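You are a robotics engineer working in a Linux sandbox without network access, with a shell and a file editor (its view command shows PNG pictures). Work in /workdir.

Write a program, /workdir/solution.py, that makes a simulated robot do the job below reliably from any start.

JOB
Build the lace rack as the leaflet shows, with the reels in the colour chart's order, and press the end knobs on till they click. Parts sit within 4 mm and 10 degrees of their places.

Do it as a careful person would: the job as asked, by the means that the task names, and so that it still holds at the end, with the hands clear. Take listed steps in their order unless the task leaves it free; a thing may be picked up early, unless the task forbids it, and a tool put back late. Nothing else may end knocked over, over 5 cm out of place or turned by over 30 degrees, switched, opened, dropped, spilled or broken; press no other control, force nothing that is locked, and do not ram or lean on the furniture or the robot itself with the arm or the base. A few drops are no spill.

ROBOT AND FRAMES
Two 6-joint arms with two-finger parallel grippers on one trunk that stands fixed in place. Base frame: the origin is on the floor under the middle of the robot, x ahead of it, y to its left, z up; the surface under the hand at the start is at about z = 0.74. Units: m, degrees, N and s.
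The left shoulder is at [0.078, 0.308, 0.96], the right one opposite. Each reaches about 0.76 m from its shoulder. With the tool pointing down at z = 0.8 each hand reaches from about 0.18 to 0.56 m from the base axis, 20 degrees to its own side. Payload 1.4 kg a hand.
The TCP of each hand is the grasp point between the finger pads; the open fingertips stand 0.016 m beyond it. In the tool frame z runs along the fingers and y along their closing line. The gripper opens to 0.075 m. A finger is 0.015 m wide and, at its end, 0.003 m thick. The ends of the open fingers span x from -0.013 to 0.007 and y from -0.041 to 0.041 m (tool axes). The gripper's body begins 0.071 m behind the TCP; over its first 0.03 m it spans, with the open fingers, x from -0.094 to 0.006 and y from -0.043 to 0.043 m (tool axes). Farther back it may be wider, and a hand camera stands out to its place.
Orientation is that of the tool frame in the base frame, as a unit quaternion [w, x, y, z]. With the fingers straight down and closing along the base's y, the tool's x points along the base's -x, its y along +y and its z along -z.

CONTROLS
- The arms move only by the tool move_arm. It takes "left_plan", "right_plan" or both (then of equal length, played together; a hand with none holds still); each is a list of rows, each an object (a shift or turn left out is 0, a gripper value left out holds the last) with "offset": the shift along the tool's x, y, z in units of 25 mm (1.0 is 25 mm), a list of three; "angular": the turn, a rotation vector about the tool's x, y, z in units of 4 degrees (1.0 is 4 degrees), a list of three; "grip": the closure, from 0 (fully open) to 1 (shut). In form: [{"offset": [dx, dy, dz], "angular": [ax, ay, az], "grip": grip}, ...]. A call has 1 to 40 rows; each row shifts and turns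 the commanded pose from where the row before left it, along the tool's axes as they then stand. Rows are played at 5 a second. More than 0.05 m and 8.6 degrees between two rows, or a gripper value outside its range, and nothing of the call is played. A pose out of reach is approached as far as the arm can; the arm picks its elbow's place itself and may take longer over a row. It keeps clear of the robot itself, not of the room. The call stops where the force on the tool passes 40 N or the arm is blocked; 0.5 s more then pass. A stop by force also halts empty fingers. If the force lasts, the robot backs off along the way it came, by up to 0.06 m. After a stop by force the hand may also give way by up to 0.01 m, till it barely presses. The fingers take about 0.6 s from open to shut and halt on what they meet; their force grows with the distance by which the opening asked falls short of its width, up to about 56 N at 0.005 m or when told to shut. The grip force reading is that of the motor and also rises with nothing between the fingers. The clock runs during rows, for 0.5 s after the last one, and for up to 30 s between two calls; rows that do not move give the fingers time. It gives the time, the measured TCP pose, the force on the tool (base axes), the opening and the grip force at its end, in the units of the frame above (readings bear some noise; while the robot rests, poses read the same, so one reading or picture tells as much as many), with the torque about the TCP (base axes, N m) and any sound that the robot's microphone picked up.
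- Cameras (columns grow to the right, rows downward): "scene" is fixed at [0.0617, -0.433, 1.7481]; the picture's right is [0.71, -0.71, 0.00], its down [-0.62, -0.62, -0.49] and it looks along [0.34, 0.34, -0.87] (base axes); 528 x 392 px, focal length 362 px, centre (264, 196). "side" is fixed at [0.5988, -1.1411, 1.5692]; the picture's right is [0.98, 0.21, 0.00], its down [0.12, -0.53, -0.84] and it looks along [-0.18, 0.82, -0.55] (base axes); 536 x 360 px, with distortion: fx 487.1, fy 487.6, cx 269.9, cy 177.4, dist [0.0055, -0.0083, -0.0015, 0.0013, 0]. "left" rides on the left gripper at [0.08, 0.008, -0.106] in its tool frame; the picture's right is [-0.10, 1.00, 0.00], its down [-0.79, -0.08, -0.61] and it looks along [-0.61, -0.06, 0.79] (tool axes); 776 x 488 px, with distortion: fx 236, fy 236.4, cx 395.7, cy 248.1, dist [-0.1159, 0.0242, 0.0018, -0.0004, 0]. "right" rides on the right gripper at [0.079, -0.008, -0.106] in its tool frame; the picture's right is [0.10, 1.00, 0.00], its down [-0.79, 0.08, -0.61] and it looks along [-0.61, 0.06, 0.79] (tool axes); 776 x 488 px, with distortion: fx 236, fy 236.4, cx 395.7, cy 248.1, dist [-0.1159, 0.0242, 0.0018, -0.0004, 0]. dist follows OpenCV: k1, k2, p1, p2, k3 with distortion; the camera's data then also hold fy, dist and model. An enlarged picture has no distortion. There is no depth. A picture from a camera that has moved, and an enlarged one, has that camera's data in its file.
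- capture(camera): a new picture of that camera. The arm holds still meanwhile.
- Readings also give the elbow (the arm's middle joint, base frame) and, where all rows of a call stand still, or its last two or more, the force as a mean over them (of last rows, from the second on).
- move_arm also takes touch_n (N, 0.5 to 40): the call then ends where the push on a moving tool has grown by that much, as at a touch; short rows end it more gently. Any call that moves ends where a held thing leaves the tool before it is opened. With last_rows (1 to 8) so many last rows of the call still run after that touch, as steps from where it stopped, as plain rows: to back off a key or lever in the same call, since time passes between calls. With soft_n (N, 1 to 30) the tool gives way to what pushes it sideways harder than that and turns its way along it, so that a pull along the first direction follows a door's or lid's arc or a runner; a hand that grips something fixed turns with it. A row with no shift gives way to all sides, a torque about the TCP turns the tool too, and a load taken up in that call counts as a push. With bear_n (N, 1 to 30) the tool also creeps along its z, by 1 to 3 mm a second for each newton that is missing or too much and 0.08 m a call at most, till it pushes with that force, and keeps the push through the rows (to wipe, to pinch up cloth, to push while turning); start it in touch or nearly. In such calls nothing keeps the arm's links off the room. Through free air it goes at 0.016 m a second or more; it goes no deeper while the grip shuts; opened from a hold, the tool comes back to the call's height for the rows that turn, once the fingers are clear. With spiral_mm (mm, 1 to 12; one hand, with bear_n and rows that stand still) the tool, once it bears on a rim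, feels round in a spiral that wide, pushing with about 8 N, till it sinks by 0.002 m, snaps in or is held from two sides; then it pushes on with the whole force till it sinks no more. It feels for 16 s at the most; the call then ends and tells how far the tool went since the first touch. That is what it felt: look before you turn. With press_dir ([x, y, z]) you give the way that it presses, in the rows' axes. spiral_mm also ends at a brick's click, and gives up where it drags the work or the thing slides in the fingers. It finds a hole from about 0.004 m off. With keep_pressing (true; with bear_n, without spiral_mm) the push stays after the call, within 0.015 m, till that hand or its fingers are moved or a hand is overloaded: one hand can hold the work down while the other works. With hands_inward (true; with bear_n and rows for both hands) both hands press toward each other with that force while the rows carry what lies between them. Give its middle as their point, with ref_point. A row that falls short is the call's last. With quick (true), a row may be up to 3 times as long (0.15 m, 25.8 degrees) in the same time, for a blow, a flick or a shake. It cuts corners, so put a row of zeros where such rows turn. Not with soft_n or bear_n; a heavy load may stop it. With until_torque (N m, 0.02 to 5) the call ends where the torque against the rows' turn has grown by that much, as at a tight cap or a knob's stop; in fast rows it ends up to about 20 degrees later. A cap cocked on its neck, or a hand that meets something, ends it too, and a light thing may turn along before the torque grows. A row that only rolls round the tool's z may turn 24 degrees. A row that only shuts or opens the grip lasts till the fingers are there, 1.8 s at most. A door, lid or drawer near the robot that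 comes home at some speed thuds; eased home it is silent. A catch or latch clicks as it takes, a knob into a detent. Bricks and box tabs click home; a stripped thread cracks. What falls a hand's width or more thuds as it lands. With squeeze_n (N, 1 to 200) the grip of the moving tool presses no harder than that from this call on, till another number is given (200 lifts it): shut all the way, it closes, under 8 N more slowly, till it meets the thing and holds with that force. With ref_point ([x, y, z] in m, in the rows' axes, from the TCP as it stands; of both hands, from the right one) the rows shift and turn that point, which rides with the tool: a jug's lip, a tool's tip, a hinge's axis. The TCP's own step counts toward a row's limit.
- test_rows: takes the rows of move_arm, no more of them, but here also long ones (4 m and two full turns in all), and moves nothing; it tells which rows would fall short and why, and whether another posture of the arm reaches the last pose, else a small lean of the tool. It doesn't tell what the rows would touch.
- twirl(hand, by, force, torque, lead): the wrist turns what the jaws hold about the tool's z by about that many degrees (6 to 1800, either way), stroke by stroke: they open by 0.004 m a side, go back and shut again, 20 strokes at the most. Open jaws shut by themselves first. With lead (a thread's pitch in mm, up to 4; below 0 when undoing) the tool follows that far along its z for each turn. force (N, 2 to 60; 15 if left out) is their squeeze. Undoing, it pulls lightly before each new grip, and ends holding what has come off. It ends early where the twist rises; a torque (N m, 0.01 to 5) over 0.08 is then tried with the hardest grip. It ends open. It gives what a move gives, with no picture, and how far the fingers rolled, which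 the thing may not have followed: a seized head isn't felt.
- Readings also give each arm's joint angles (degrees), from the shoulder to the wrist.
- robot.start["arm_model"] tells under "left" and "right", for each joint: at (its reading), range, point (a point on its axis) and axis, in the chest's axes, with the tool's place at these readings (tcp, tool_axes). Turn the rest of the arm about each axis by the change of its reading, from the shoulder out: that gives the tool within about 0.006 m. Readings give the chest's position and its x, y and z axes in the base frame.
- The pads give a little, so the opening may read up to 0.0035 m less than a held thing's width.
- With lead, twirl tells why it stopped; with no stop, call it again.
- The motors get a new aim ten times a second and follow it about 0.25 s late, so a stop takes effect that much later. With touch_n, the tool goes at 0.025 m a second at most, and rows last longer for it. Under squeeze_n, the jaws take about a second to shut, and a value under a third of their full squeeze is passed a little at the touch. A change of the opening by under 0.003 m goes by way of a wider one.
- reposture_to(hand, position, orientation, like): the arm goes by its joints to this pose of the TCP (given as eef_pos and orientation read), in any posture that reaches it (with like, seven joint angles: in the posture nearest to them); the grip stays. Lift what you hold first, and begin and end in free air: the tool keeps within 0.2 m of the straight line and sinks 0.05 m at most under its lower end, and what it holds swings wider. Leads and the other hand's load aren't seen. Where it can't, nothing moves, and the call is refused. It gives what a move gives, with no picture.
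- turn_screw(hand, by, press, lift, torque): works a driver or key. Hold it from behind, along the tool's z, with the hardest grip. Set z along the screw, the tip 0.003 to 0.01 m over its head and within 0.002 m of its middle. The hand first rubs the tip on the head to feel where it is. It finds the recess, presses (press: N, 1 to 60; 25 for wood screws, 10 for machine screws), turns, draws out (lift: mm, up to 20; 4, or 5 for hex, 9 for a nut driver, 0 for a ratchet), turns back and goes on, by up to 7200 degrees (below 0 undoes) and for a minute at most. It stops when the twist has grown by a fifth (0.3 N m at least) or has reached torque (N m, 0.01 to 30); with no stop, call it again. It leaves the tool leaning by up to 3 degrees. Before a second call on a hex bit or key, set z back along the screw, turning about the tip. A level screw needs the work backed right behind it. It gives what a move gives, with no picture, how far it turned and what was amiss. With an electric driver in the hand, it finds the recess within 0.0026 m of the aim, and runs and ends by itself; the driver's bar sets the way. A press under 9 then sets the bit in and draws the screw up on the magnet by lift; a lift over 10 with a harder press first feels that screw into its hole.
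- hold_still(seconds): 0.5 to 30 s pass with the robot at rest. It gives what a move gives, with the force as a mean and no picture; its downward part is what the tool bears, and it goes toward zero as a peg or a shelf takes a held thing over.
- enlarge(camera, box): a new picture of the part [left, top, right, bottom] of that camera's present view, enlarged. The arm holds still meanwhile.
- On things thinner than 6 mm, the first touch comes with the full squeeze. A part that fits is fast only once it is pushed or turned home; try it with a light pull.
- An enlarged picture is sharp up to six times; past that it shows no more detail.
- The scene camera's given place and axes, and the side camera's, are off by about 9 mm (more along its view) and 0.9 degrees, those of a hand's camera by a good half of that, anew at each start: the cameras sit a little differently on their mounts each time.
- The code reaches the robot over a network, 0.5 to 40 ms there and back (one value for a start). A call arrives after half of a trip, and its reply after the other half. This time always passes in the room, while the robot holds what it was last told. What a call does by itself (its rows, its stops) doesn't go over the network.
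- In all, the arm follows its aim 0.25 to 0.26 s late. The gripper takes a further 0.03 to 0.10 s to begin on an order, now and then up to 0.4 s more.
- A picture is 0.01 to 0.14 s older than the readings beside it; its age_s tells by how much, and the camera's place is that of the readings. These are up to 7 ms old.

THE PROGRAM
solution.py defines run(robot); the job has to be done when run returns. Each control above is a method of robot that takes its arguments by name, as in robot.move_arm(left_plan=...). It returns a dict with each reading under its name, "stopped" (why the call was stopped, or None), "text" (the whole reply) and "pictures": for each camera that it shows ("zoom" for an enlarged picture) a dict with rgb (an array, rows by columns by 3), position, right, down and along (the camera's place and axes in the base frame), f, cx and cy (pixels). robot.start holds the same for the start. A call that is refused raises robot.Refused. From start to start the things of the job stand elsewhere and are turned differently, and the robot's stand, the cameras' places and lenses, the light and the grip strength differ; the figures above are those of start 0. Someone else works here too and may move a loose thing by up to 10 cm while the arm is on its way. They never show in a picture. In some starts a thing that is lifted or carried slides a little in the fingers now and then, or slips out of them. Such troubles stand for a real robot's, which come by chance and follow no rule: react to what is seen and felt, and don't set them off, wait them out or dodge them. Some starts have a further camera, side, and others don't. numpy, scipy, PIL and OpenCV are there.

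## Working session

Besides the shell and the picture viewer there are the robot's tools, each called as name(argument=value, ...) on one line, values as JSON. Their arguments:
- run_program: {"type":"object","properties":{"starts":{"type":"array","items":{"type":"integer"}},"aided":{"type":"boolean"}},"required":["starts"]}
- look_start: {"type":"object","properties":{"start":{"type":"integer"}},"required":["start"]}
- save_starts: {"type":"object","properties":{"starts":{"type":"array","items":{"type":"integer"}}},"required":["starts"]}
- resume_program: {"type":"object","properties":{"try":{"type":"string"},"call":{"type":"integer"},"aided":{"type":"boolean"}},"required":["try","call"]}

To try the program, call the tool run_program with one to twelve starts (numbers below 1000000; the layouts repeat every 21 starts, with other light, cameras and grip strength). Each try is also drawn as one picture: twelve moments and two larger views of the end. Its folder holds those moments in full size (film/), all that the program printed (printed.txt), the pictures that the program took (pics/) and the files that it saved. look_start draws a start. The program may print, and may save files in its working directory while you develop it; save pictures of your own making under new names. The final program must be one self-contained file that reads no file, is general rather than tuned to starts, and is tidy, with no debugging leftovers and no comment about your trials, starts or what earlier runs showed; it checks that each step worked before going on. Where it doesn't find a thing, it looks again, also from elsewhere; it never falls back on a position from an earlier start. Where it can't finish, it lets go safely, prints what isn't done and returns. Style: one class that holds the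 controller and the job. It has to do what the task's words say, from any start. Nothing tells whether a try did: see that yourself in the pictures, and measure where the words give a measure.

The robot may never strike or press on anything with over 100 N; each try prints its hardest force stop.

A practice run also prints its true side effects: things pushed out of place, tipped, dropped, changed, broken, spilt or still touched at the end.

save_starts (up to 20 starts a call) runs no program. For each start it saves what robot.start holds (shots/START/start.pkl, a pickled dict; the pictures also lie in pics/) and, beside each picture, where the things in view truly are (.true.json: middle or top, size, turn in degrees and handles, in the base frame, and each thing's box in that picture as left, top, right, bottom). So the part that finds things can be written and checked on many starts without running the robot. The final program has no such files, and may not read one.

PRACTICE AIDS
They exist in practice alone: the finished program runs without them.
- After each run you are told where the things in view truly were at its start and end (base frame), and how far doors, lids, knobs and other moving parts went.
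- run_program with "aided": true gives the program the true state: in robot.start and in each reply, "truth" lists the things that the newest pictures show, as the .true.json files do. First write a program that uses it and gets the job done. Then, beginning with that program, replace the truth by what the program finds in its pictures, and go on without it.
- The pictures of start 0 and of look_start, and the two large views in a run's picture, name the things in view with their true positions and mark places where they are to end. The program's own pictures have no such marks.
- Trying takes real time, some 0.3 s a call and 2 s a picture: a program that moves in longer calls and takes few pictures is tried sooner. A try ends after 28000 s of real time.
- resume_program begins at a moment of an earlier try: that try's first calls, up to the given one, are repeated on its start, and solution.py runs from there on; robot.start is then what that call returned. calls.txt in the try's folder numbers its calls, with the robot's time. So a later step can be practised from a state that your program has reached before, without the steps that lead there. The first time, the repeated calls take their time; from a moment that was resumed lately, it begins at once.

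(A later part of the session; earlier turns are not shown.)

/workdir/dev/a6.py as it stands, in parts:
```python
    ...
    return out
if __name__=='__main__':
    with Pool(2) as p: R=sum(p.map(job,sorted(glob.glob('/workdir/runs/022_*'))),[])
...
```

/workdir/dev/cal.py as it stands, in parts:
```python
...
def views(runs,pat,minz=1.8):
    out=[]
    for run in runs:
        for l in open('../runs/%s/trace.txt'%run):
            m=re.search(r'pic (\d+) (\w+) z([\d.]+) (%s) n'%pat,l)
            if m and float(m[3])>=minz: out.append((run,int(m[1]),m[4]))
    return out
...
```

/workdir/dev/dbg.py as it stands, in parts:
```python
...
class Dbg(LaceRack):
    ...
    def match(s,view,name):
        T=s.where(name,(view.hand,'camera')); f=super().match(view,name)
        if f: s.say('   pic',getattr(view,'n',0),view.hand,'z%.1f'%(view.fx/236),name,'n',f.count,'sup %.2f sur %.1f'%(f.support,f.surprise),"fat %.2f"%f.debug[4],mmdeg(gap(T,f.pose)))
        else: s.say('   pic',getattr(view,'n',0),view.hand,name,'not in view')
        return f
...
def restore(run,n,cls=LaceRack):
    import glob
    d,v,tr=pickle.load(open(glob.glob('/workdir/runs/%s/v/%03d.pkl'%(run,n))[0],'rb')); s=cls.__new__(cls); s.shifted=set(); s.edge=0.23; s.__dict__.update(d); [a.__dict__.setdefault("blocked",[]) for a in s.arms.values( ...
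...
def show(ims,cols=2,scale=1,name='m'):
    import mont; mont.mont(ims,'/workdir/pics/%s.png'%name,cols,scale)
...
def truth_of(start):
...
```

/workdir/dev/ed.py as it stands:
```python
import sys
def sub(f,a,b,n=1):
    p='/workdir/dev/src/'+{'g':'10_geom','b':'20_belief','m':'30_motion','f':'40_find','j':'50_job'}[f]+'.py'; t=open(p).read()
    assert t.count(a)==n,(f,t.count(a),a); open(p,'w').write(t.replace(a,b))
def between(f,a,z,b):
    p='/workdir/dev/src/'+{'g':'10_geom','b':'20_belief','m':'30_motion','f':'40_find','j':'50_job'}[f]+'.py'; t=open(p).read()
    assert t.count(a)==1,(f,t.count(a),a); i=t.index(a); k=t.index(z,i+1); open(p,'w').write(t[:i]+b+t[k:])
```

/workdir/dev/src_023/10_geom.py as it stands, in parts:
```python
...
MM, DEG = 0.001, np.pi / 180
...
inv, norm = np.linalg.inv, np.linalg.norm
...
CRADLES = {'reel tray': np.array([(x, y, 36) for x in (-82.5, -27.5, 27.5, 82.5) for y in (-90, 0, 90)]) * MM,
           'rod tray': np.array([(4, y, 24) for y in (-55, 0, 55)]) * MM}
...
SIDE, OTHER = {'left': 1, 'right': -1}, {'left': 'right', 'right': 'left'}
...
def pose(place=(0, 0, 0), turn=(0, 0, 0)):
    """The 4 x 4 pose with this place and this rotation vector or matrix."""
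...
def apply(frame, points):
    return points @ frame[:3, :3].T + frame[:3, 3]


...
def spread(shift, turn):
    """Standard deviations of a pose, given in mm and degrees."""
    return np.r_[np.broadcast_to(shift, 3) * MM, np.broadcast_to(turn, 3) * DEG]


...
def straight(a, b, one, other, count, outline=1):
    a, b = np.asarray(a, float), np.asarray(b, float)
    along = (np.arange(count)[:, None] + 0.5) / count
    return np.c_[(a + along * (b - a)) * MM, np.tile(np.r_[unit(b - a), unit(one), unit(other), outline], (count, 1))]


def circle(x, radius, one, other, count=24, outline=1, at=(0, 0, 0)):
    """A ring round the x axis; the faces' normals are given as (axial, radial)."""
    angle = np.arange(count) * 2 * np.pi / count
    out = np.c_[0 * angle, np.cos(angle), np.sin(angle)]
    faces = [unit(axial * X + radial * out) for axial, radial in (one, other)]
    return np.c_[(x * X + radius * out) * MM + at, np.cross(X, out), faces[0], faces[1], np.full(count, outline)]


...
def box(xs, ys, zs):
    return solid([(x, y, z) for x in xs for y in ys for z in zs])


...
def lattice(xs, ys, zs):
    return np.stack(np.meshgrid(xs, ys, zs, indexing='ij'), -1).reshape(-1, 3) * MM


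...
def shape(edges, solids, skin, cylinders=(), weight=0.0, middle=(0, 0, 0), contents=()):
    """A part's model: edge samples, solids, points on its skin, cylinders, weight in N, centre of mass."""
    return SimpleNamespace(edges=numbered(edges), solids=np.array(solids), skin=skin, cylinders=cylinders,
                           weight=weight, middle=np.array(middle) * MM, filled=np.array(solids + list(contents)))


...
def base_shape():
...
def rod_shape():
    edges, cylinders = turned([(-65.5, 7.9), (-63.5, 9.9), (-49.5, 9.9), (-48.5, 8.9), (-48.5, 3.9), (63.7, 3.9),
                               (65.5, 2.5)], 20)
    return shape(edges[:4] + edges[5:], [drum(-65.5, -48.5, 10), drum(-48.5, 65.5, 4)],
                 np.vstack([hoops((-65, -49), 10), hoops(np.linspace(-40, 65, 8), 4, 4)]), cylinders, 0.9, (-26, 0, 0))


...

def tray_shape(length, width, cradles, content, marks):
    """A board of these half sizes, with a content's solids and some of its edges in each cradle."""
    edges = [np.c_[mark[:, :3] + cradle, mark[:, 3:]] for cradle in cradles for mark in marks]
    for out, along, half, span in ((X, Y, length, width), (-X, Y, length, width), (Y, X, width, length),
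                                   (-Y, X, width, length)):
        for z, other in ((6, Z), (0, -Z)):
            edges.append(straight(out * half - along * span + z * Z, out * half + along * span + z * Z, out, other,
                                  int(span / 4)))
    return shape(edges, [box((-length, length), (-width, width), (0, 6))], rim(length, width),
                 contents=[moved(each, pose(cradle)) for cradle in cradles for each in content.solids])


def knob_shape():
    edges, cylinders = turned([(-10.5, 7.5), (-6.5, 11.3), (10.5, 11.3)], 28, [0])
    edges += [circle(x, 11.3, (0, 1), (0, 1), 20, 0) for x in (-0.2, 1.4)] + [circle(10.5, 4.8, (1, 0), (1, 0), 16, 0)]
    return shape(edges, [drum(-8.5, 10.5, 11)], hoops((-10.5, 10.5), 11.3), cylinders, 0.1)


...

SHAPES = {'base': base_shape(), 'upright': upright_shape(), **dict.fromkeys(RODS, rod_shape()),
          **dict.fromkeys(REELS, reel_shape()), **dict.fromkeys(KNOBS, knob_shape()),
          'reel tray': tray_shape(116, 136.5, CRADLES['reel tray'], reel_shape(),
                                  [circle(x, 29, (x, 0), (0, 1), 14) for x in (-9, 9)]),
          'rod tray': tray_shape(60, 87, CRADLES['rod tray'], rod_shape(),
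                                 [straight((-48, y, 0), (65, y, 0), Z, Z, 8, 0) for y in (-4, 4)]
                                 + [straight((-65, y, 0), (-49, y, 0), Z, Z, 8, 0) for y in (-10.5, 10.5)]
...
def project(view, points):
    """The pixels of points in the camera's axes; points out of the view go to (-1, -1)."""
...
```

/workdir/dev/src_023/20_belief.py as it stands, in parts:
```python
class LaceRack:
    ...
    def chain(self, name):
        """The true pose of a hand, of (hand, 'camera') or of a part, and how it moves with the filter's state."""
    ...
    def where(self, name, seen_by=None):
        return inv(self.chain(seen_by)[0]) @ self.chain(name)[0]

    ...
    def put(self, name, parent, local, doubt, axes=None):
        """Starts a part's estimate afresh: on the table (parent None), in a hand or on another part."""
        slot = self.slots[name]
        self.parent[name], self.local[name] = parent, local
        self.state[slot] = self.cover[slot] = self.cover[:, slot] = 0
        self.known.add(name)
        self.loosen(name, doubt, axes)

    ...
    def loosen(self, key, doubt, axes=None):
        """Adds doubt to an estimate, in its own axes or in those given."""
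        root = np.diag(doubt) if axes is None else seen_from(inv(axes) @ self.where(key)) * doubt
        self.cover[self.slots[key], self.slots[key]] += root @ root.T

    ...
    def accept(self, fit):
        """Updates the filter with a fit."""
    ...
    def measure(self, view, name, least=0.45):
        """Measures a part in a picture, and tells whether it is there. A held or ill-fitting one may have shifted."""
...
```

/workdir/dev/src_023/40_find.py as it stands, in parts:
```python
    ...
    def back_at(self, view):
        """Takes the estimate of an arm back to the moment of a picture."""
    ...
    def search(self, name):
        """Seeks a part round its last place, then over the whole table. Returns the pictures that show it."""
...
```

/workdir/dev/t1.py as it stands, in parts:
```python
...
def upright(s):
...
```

View /workdir/pics/m.png

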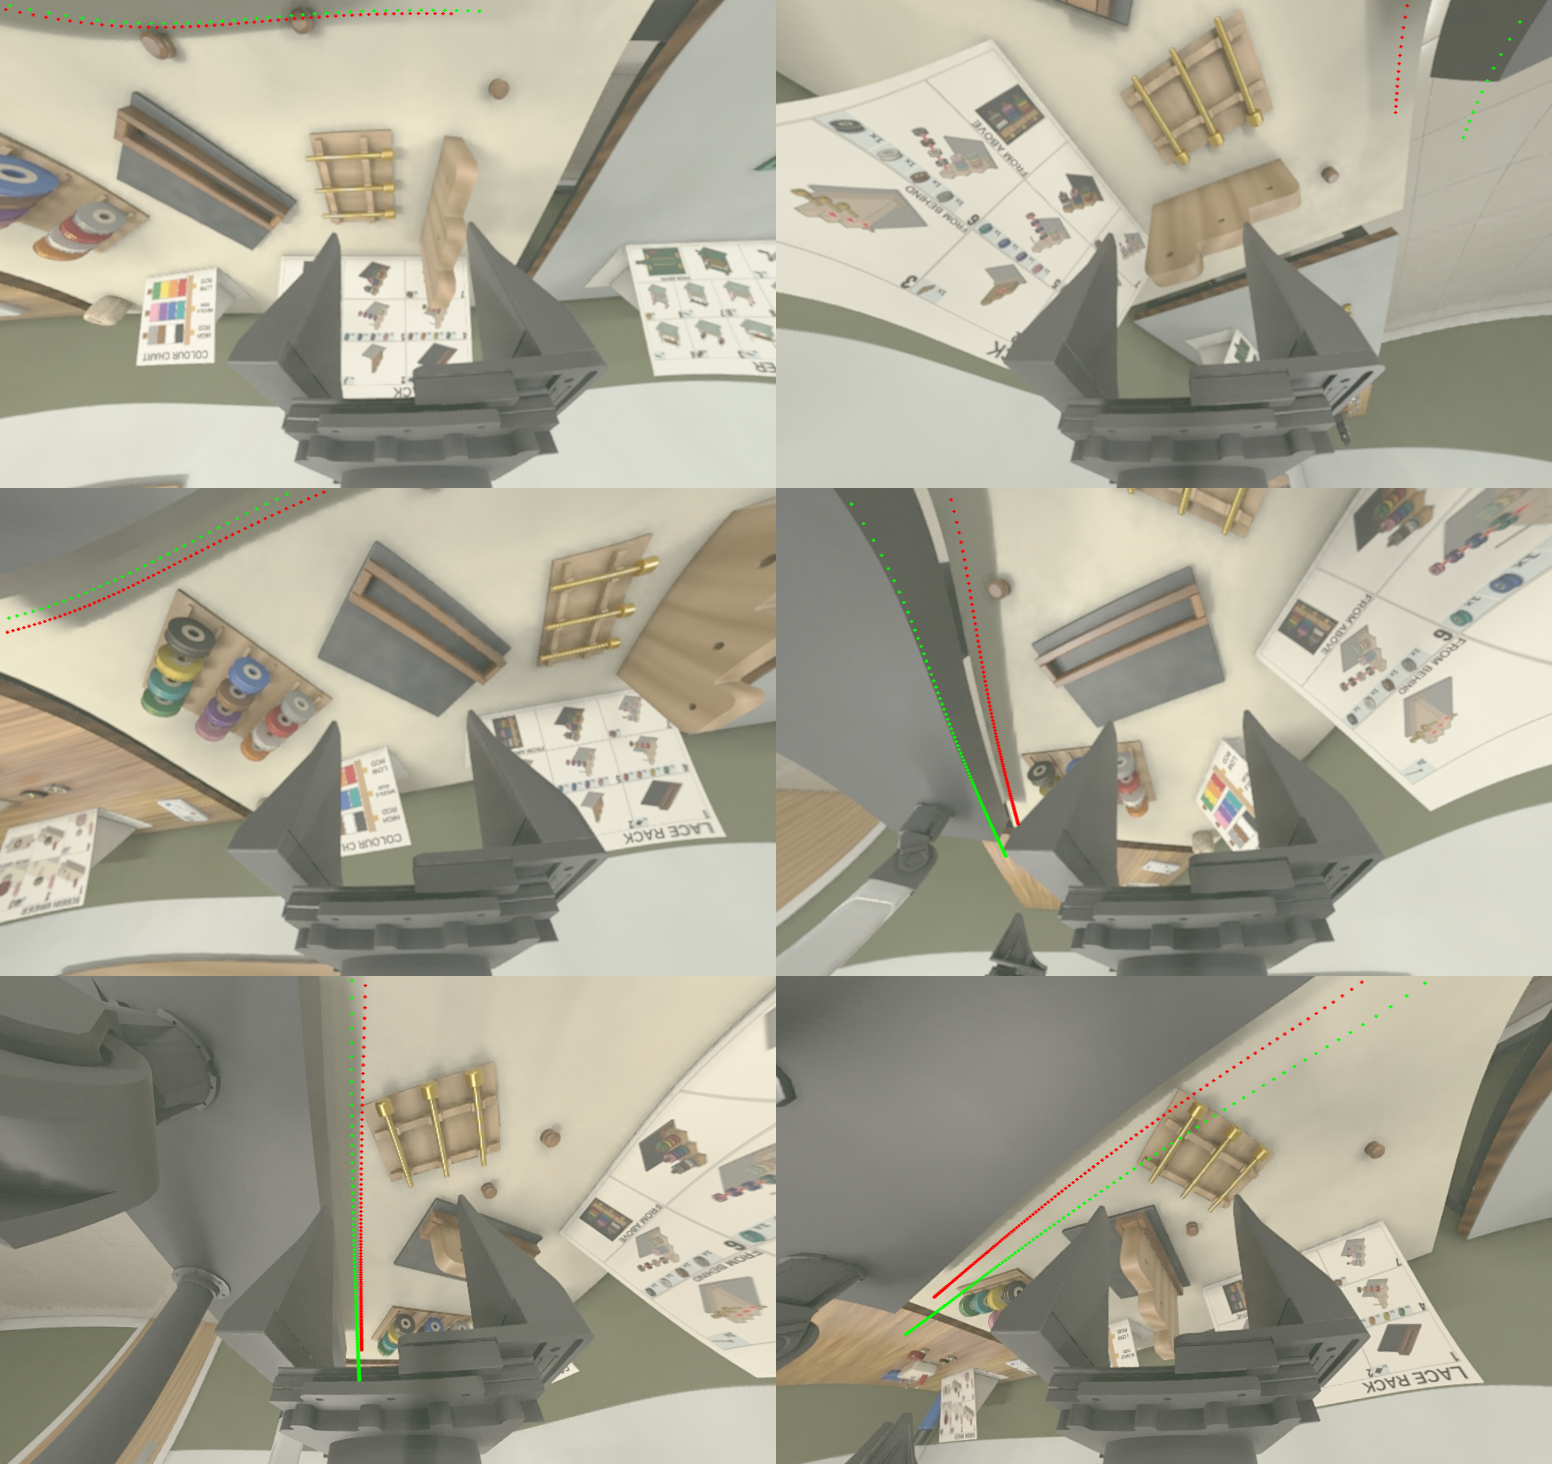

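```bash
cd /workdir/dev; cat > d5.py <<'EOF'
from dbg import *
import re
xs,zs=np.arange(120,215,1.),np.arange(780,930,1.)
H=np.zeros((len(zs),len(xs))); N=H.copy()
for d in sorted(glob.glob('/workdir/runs/023_*')):
    run=d.split('/')[-1]; t=open(d+'/trace.txt').read()
    m=re.search(r'truth upright.*belief-truth \[(.*?)\]',t); off=np.array(m.group(1).split(),float)*MM
    n0=int(re.findall(r'pic (\d+)',t[:m.start()])[-1]); s0=restore(run,n0)[0]
    for h in SIDE: s0.state[s0.slots[h,'wobble']]=0
    for n in range(1,17,2):
        s,v,tr=restore(run,n); s0.arms[v.hand].joints=v.joints
        C=inv(pose(-off)@s0.where((v.hand,'camera')))
        g=cv2.GaussianBlur(np.log(v.rgb.mean(2)+5).astype(np.float32),(0,0),1); G=np.hypot(cv2.Sobel(g,-1,1,0),cv2.Sobel(g,-1,0,1)).clip(0,0.6)
        L=lattice(xs,np.arange(-400,401,20),zs); P=project(v,apply(C,L)); ok=(P[:,0]>0)&~((P[:,1]>220)&(np.abs(P[:,0]-400)<200))
        val=G[np.rint(P[:,1]).astype(int),np.rint(P[:,0]).astype(int)]*ok
        H+=val.reshape(len(xs),-1,len(zs)).sum(1).T; N+=ok.reshape(len(xs),-1,len(zs)).sum(1).T
H/=N+1
from scipy.ndimage import maximum_filter
for i,j in zip(*np.where(H==maximum_filter(H,15))): print(xs[j],zs[i],H[i,j].round(3))
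cv2.imwrite('/workdir/pics/m.png',cv2.applyColorMap(cv2.resize((255*H/H.max())[::-1].astype(np.uint8),None,fx=5,fy=5),cv2.COLORMAP_JET))
EOF
python3 d5.py
```

```text
193.0 780.0 0.209
214.0 781.0 0.151
161.0 792.0 0.336
120.0 810.0 0.36
190.0 833.0 0.282
125.0 843.0 0.078
133.0 851.0 0.078
161.0 857.0 0.34
214.0 866.0 0.191
172.0 869.0 0.333
192.0 891.0 0.282
127.0 895.0 0.121
135.0 909.0 0.119
123.0 910.0 0.125
123.0 923.0 0.131
131.0 928.0 0.128
196.0 928.0 0.119
177.0 929.0 0.117
```

View /workdir/pics/m.png

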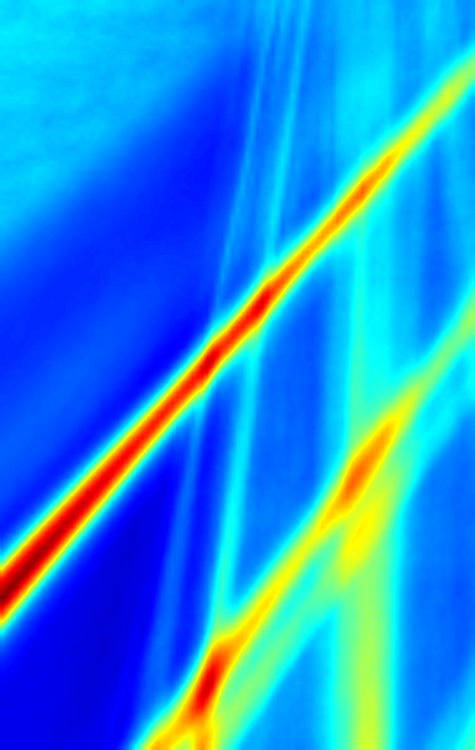

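```bash
cd /workdir/dev; grep -E "pic .*(low rod|middle rod|high rod| red | black | grey )" ../runs/023_start140/trace.txt | head -40 | cut -c1-70 | awk '{print $4,$5,$6,$7,$8}' | uniq | tr '\n' ';'; echo; grep -E "pic .*(black|grey|white|brown) " ../runs/023_start149/trace.txt | head -5 | cut -c1-100;  grep -E "  reel " ../runs/023_start149/trace.txt; grep -E "pic .*(black|grey) " ../runs/023_start140/trace.txt | head -25 | cut -c1-70
```

```text
31 left z2.7 low rod;32 left z2.3 low rod;33 left z1.9 low rod;34 left z1.9 low rod;37 right z4.8 low rod;39 left z1.5 low rod;40 left z1.0 low rod;41 left z2.8 middle rod;42 left z2.3 middle rod;43 left z1.9 middle rod;44 left z1.9 middle rod;47 right z4.8 middle rod;49 left z1.7 middle rod;50 left z1.9 middle rod;51 left z2.7 high rod;52 left z2.2 high rod;53 left z1.9 high rod;54 left z1.9 high rod;57 right z4.8 high rod;59 left z1.6 high rod;60 left z2.0 high rod;61 right z4.6 red n;62 right z4.4 red n;63 right z3.7 red n;64 left z1.0 low rod;65 right z3.7 red n;66 right z1.6 low rod;67 left z1.7 low rod;67 left z1.7 red n;
  545 393    pic 130 right z4.7 black n 82 sup 0.89 sur 0.6 fat 0.02 [ 0.2  0.9 -0.2  0.  -0.1 -0.2]
  570 406    pic 132 right z1.0 black n 103 sup 0.16 sur 0.9 fat -0.07 [-3.9  4.5 -1.2  0.   0.1 -1.
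  570 406    pic 131 right z1.0 black n 101 sup 0.18 sur 0.7 fat 0.11 [ 3.4 15.8  0.8  0.   0.   4.2
  570 406    pic 132 right z1.0 black n 43 sup 0.21 sur 1.6 fat 0.01 [-1.2  3.7 11.1  0.1 -0.1  0.1]
  570 406    pic 131 right black not in view
   39  30   reel grey 0.1499 [10.2 15. ]
   39  30   reel blue 0.0782 [ 7.8 57.4]
   39  30   reel black 0.3120 [ 4.1 17. ]
   39  30   reel yellow 0.0620 [ 6.2 65.2]
   39  30   reel brown 0.0748 [ 7.5 32.5]
   39  30   reel red 0.1250 [12.5 50.7]
   39  30   reel teal 0.0555 [ 5.6 44. ]
   39  30   reel purple 0.0917 [ 9.2 41.3]
   39  30   reel white 0.0483 [ 4.8 20.5]
   39  30   reel green 0.1146 [11.5 49.1]
   39  30   reel pink 0.0898 [ 9.  45.8]
   39  30   reel orange 0.2119 [21.2 51.5]
  509 379    pic 127 right z4.7 black n 66 sup 0.86 sur 0.3 fat -0.06 
  510 381    pic 128 right z4.4 black n 62 sup 0.86 sur 0.4 fat -0.01 
  516 386    pic 129 right z3.7 black n 42 sup 0.93 sur 0.5 fat 0.05 [
  516 386    pic 129 right z3.7 black n 42 sup 0.93 sur 0.3 fat 0.06 [
  530 396    pic 131 right z3.7 black n 42 sup 0.88 sur 0.4 fat 0.02 [
  530 396    pic 131 right z3.7 black n 41 sup 0.88 sur 0.1 fat 0.03 [
  532 399    pic 133 left z1.8 black n 82 sup 0.77 sur 1.8 fat -0.15 [
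  532 399    pic 133 left z1.8 black n 80 sup 0.77 sur 0.4 fat -0.13 [
  532 400    pic 134 right z2.7 black n 41 sup 0.88 sur 0.2 fat 0.02 [
  532 400    pic 134 right z2.7 black n 41 sup 0.89 sur 0.1 fat -0.00 
  541 406    pic 135 right z1.6 black n 80 sup 0.74 sur 2.2 fat -0.11 
  569 427    pic 143 right z1.5 black n 88 sup 0.78 sur 1.0 fat 0.05 [
  594 449    pic 151 right z1.5 black n 62 sup 0.57 sur 0.6 fat 0.06 [
  599 452    pic 152 right z4.6 grey n 64 sup 0.82 sur 0.6 fat -0.05 [
  601 454    pic 153 right z4.3 grey n 62 sup 0.91 sur 0.7 fat -0.08 [
  605 458    pic 154 right z3.7 grey n 40 sup 0.92 sur 0.6 fat -0.05 [
  605 458    pic 154 right z3.7 grey n 41 sup 0.89 sur 0.2 fat -0.06 [
  611 460    pic 155 right z3.7 grey n 41 sup 0.94 sur 0.2 fat -0.03 [
  611 460    pic 155 right z3.7 grey n 41 sup 0.94 sur 0.2 fat -0.01 [
  613 463    pic 157 left z1.8 grey n 60 sup 0.54 sur 0.6 fat -0.03 [-
  613 463    pic 157 left z1.8 grey n 59 sup 0.58 sur 0.4 fat -0.14 [-
  613 464    pic 158 right z2.7 grey n 41 sup 0.91 sur 0.2 fat -0.03 [
  613 464    pic 158 right z2.7 grey n 41 sup 0.91 sur 0.1 fat 0.00 [ 
  621 470    pic 159 right z1.5 grey n 62 sup 0.82 sur 1.2 fat -0.02 [
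  621 470    pic 159 right z1.5 black n 62 sup 0.57 sur 0.4 fat -0.02 
```

```bash
cd /workdir/dev; cat > d6.py <<'EOF'
from dbg import *
ims=[]
for run,n in (('023_start149',9),('023_start149',11),('023_start149',13),('023_start149',15),('023_start149',130),('023_start140',152)):
    s,v,tr=restore(run,n); ims.append(v.rgb)
show(ims,2,1)
EOF
python3 d6.py; grep -E "pic .*reel tray" ../runs/023_start149/trace.txt | tail -3 | cut -c1-100; grep -E "candidate reel" ../runs/023_start149/trace.txt | head -3
```

```text
  570 406    pic 133 right z1.0 reel tray n 214 sup 0.19 sur 1.0 fat -0.00 [23.5 16.6  0.8 -0.1 -0.2
  570 406    pic 133 right z1.0 reel tray n 222 sup 0.51 sur 0.8 fat -0.12 [-1.9  0.7 -0.8  0.1  0.2
  570 406    pic 132 right z1.0 reel tray n 198 sup 0.52 sur 0.8 fat 0.01 [-1.3 -0.1 -0.6  0.   0.1 
   39  30   candidate reel tray 1.9241 [ 353.4 -332.   -94. ]
   39  30   candidate reel tray 1.8523 [ 353.4 -332.1   86. ]
   39  30   candidate reel tray 1.8394 [ 353.6 -332.1  -94. ]
```

View /workdir/pics/m.png

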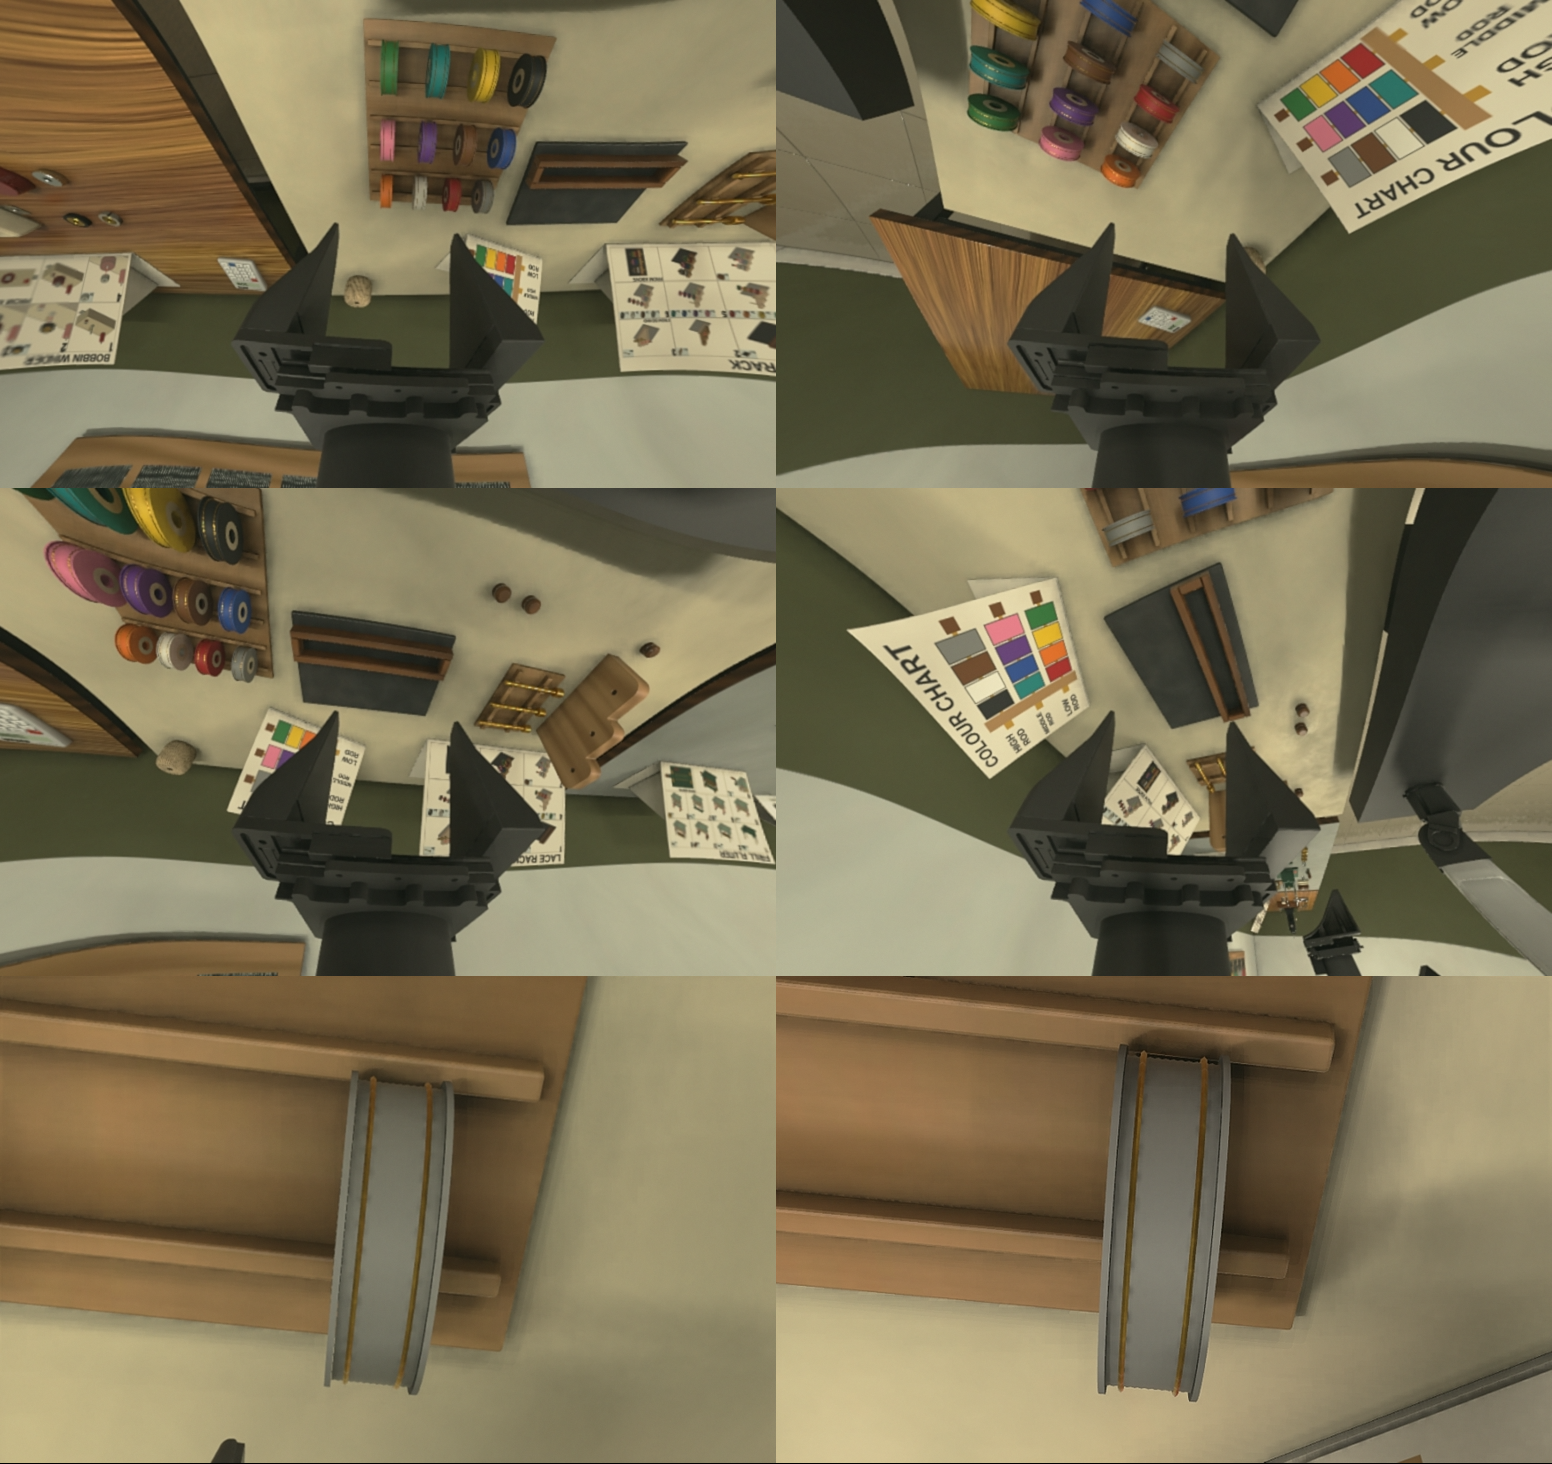

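```bash
cd /workdir/dev; cat > d6.py <<'EOF'
from dbg import *
ims=[]
def boxl(xs,ys,zs):
    P=[]
    for a in xs:
        for b in ys: P.append(lattice([a],[b],np.linspace(*zs,6)))
    for a in xs:
        for c in zs: P.append(lattice([a],np.linspace(*ys,40),[c]))
    return np.vstack(P)
for run,n in (('023_start139',3),('023_start139',5),('023_start140',51),('023_start140',52),('023_start156',38),('023_start156',36)):
    s,v,tr=restore(run,n)
    if n<10: s0=restore(run,30)[0]; s0.arms['left'].joints=v.joints; s=s0
    s.rng=np.random.default_rng(0); s.loosen('rod tray',spread((3,3,1),1)); s.measure(v,'rod tray',0.3)
    C=s.where('rod tray',(v.hand,'camera')); im=v.rgb.copy(); k=1
    P=project(v,apply(C,np.vstack([boxl((-38,-28),(-78,78),(6,26)),boxl((28,38),(-78,78),(6,26))])))
    if v.fx<250:
        c=project(v,C[:3,3]); k=4; o=(c-[97,61]).astype(int).clip(0); im=cv2.resize(im[o[1]:o[1]+122,o[0]:o[0]+194],(776,488),interpolation=cv2.INTER_CUBIC); P=(P-o+.5)*4-.5
    for p in P[P[:,0]>0]: cv2.circle(im,(int(p[0]*8),int(p[1]*8)),10,(0,255,0),-1,cv2.LINE_AA,3)
    ims.append(im)
show(ims,2,1)
EOF
python3 d6.py; cat ../runs/023_start140/printed.txt
```

```text
The lace rack is built.
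```

View /workdir/pics/m.png

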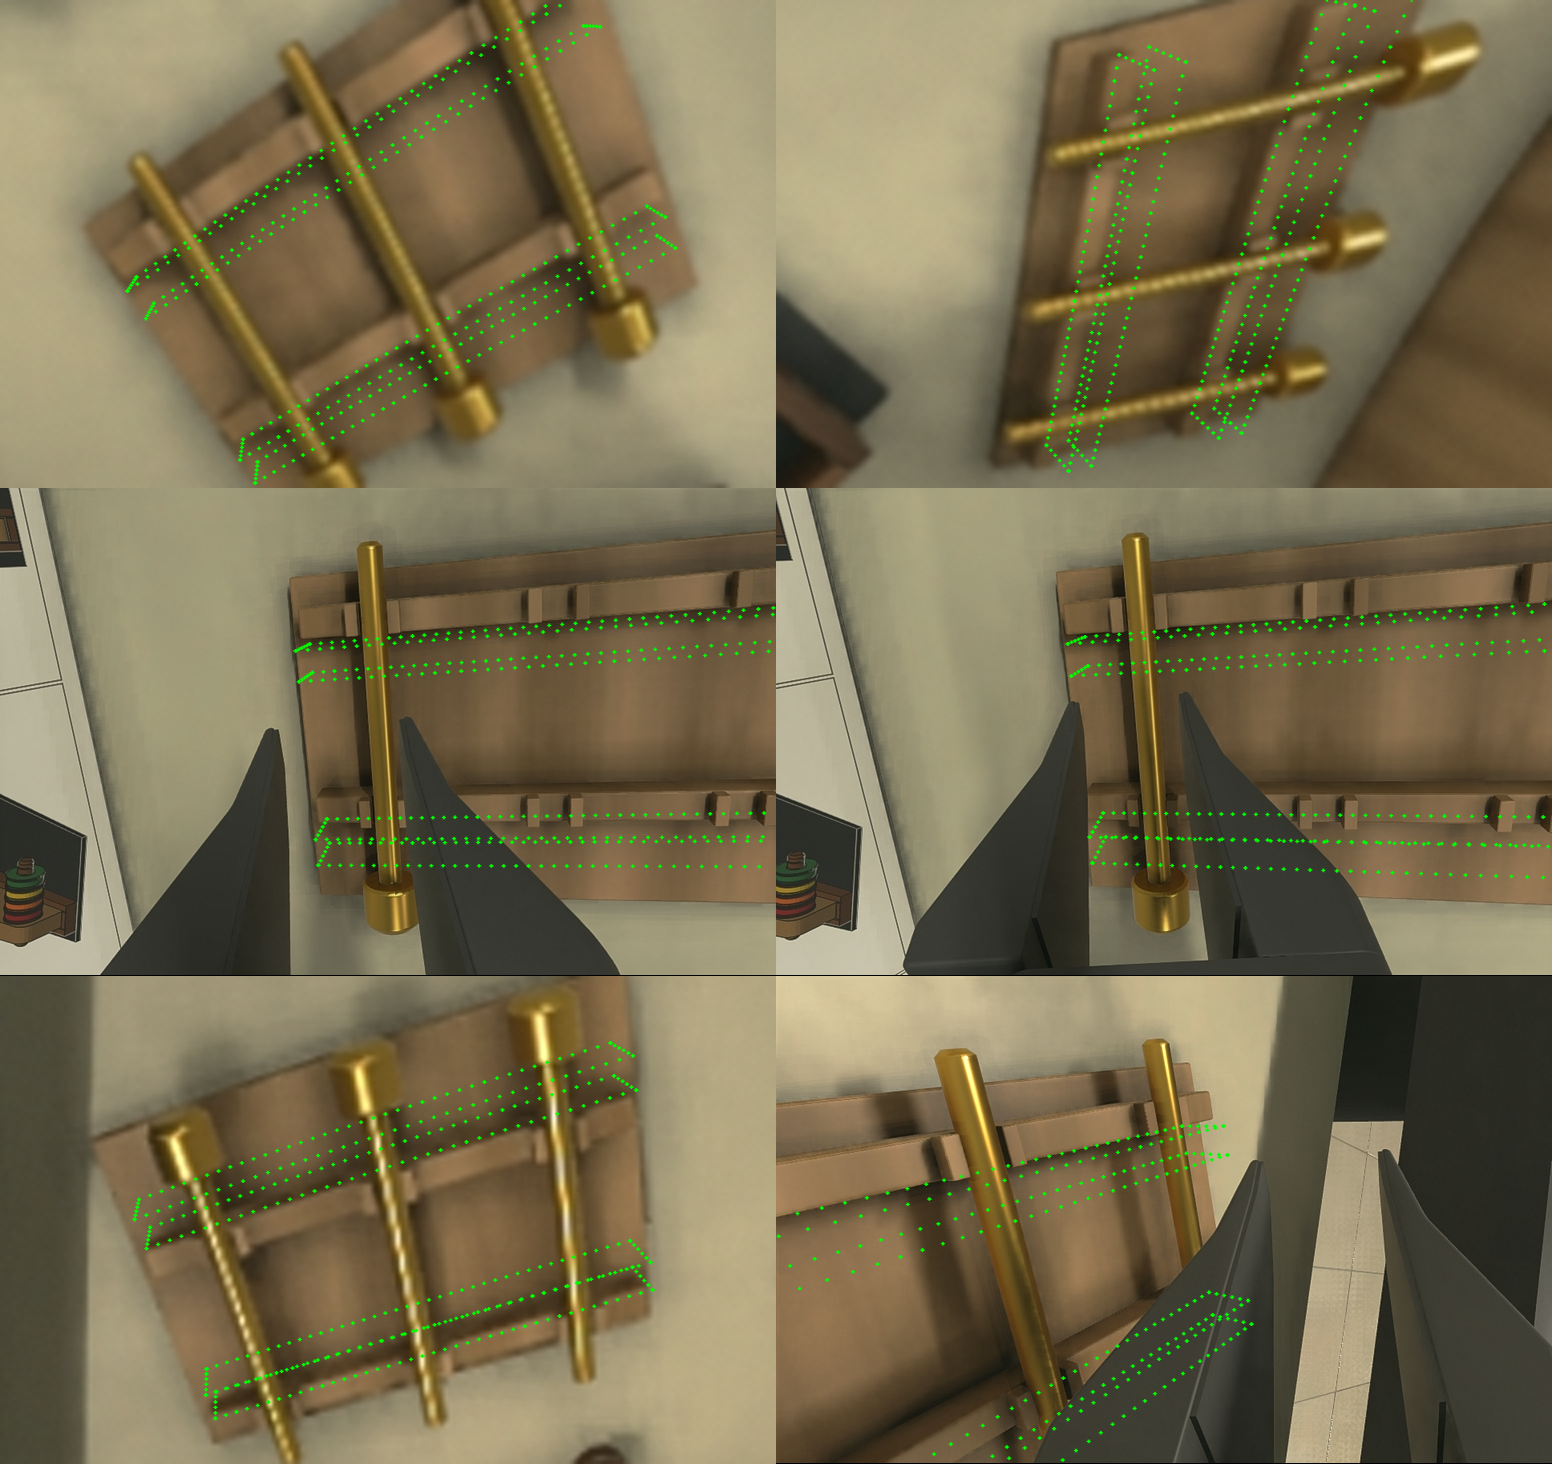

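```bash
cd /workdir/dev; cat > /tmp/e.py <<'EOF'
from ed import *
sub('g','''def tray_shape(length, width, cradles, content, marks):
    """A board of these half sizes, with a content's solids and some of its edges in each cradle."""''','''def tray_shape(length, width, rails, cradles, content, marks):
    """A board of these half sizes with rails, and with a content's solids and some of its edges in each cradle."""''')
sub('g',"[box((-length, length), (-width, width), (0, 6))], rim","[box((-length, length), (-width, width), (0, 6)), *rails], rim")
sub('g',"""tray_shape(116, 136.5, CRADLES""","""tray_shape(116, 136.5, [box((-106, 106), (-116, 116), (0, 13))], CRADLES""")
sub('g',"""tray_shape(60, 87, CRADLES['rod tray'], rod_shape(),
""","""tray_shape(60, 87, [box((x, x + 10), (-77, 77), (0, 25)) for x in (-28, 40)],
                                 CRADLES['rod tray'], rod_shape(),
""")
sub('g',"""def knob_shape():""",'''def deck_shape():
    """The beam on which the robot's arms stand."""
    edges = [straight((161, -430, z), (161, 430, z), X, face, 90) for z, face in ((858, Z), (792, -Z))]
    return shape(edges, [box((-200, 161), (-460, 460), (792, 858))], lattice([161], np.arange(-400, 401, 50), (792, 858)))


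def knob_shape():''')
sub('g',"SHAPES = {'base': base_shape(), ","SHAPES = {'deck': deck_shape(), 'base': base_shape(), ")
EOF
PYTHONPATH=. python3 /tmp/e.py; python3 build.py
cat > d7.py <<'EOF'
from dbg import *
import re,sys
def grow(s):
    if 'deck' not in s.slots:
        n=len(s.state); s.slots['deck']=slice(n,n+6); s.state=np.r_[s.state,np.zeros(6)]; c=np.zeros((n+6,n+6)); c[:n,:n]=s.cover; s.cover=c
if __name__=='__main__':
  for d in sorted(glob.glob('/workdir/runs/02[23]_*')):
    run=d.split('/')[-1]; st=int(run[9:]); T=truth_of(st)
    s=restore(run,17)[0]; grow(s); views=[restore(run,n)[1] for n in range(1,17,2)]
    e=lambda: (s.where('base')[:2,3]-T['base'][:2,3])/MM
    e0=e(); s.put('deck',None,np.eye(4),spread(1.5,0.1)); sd=np.sqrt(np.diag(s.chain('base')[1]@s.cover@s.chain('base')[1].T))[:2]/MM; out=[]
    for v in views[3::4]+views[1::4]+views[2::4]+views[0::4]:
        with s.back_at(v):
            f=s.match(v,'deck')
            out.append('%3d %.2f %.1f'%(f.count,f.support,f.surprise) if f else '-')
            if f and f.support>.5 and f.surprise<4: s.accept(f); out[-1]+=' %3.0f'%e()[0]
    print(st,e0,sd,'->',e(),' | '.join(out))
EOF
python3 d7.py
```

```text
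126 [-2.6  1.5] [2.9 3.6] -> [-0.9 -0. ]  67 0.95 0.8  -2 |  69 0.89 0.9  -1 | - | - |  36 0.99 0.1  -1 |  46 0.97 0.7  -1 | - |  15 0.86 0.3  -1
127 [-1.  -0.4] [3.3 2.9] -> [-0.2  3. ]  68 0.87 1.6  -1 |  66 0.97 1.2  -0 | - | - |  27 0.91 0.5  -0 |  44 0.98 0.1  -0 | - | -
128 [ 5.4 13.6] [2.8 3.7] -> [1.6 4.3]  69 0.96 3.9   2 |  62 0.93 2.5   1 | - | - |  43 0.59 0.9   2 |  25 0.20 1.3 |  17 0.21 0.2 | -
130 [ 5.7 -0.7] [3.4 2.7] -> [3.2 2.3]  65 0.89 2.1   4 |  68 0.87 0.1   4 | - | - |  43 0.89 0.6   3 |  29 0.82 0.3   3 | - | -
131 [-1.1  5.3] [3.6 2.7] -> [0.1 1.6]  69 0.87 0.9  -0 |  67 0.95 1.1  -0 | - | - |  46 0.88 0.4   0 |  44 0.99 1.3   0 |  26 0.82 0.5   0 | -
132 [ 7.7 -8. ] [2.7 3.5] -> [ 3.8 -2.2]  65 0.89 2.7   5 |  68 0.95 1.2   5 | - | - |  38 0.90 1.3   4 |  35 0.99 0.4   4 | - | -
133 [-11.2   5. ] [2.6 3.1] -> [-5.8  3.6]  62 0.94 2.5  -8 |  68 0.89 1.6  -7 | - | - |  30 0.95 1.5  -7 |  48 0.95 1.2  -6 |  11 0.95 0.4  -6 |  20 0.78 0.7  -6
134 [-5.9 -1. ] [2.9 4.1] -> [-2.2 -1.7]  65 0.91 1.4  -4 |  64 0.91 1.2  -3 | - | - |  40 0.92 0.7  -3 |  37 0.97 0.8  -2 | - | -
135 [-14.   -3.7] [3.3 2.6] -> [-12.4  -3.1]  61 0.96 0.8 -13 |  63 0.87 0.9 -12 | - | - |  43 0.45 3.2 |  39 0.21 1.9 | - |  42 0.18 1.8
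136 [-7.9 -3.3] [2.6 4. ] -> [-3.3 -1.3]  68 0.93 2.6  -5 |  63 0.89 0.9  -4 | - | - |  41 0.80 1.2  -4 |  47 0.88 0.7  -3 | - |  16 0.92 0.2  -3
137 [16.   0.6] [3.5 2.7] -> [11.6  0.7]  54 0.94 3.1  12 |  63 0.95 2.2  11 | - | - |  34 0.74 1.1  11 |  19 0.78 0.7  12 | - | -
138 [ 1.6 -0.4] [2.7 4.1] -> [1.7 1.3]  59 0.87 0.7   2 |  64 0.89 0.4   2 | - | - |  44 0.99 0.4   2 |  40 0.97 0.4   2 |  20 0.87 0.8   2 |  13 0.78 0.4   2
139 [3.4 5.4] [3.2 2.8] -> [2.4 3.3]  67 0.89 0.8   3 |  64 0.95 1.4   2 | - | - |  34 0.30 0.6 |  29 0.36 0.8 | - | -
140 [-4.7  2.1] [2.8 3.7] -> [-2.5  1.1]  68 0.91 0.8  -4 |  67 0.95 0.8  -3 | - | - |  38 0.90 0.5  -3 |  35 0.99 0.6  -2 | - | -
141 [-1.2 14.3] [4.2 2.8] -> [-0.6  2.4]  68 0.89 3.0  -0 |  65 0.90 2.1  -1 |  10 0.91 2.1  -0 | - |  38 0.95 1.1  -0 |  32 0.98 1.1  -1 | - | -
142 [-1.3 12. ] [2.9 3.6] -> [1.5 6.1]  69 0.94 1.2  -0 |  63 0.93 2.3   1 | - | - |  31 0.99 0.7   1 |  39 0.86 2.2   2 | - | -
143 [2.2 0.3] [2.6 3. ] -> [ 1. -0.]  63 0.92 0.2   2 |  31 0.86 0.6   2 | - | - |  44 0.57 0.5   1 |  39 0.54 0.9   1 | - | -
144 [ 2.  -1.5] [2.8 4.4] -> [ 2.1 -1. ]  65 0.96 0.7   3 |  68 0.89 0.4   3 | - | - |  40 0.99 0.3   2 |  45 0.87 0.8   2 | - | -
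145 [12.4 -1.3] [4.2 2.7] -> [ 6.6 -2.6]  64 0.91 2.2  10 |  67 0.94 1.4   9 | - | - |  43 0.93 1.6   7 |  46 0.95 1.5   7 | - | -
149 [ 2.3 13.2] [2.7 3.7] -> [2.6 3.9]  67 0.88 2.5   2 |  64 0.92 2.5   2 | - | - |  37 0.67 1.0   2 |  29 0.72 2.0   3 | - | -
155 [-8.6 -0.3] [2.8 3.9] -> [-3.7 -2.2]  68 0.92 1.8  -6 |  68 0.97 1.4  -5 |  11 0.92 1.1  -4 | - |  49 0.84 0.6  -4 |  39 0.98 0.7  -4 | - |  29 0.86 0.4  -4
156 [-14.4  -4.1] [3.4 2.7] -> [-12.7  -3.1]  67 0.95 1.3 -13 |  66 0.90 0.7 -13 | - | - |  43 0.25 1.7 |  34 0.19 2.0 |  17 0.03 0.2 |  39 0.22 1.9
157 [-9.4 -4. ] [2.8 4.1] -> [-4.1 -1.6]  68 0.93 2.6  -6 |  69 0.95 1.1  -5 | - | - |  43 0.96 1.0  -4 |  49 0.98 0.8  -4 |  23 0.79 0.5  -4 |  32 0.85 0.1  -4
158 [15.2  0.5] [3.7 2.9] -> [10.   1.1]  58 0.92 2.8  11 |  65 0.93 2.2  10 | - | - |  38 0.65 0.6  10 |  34 0.58 0.3  10 | - | -
```

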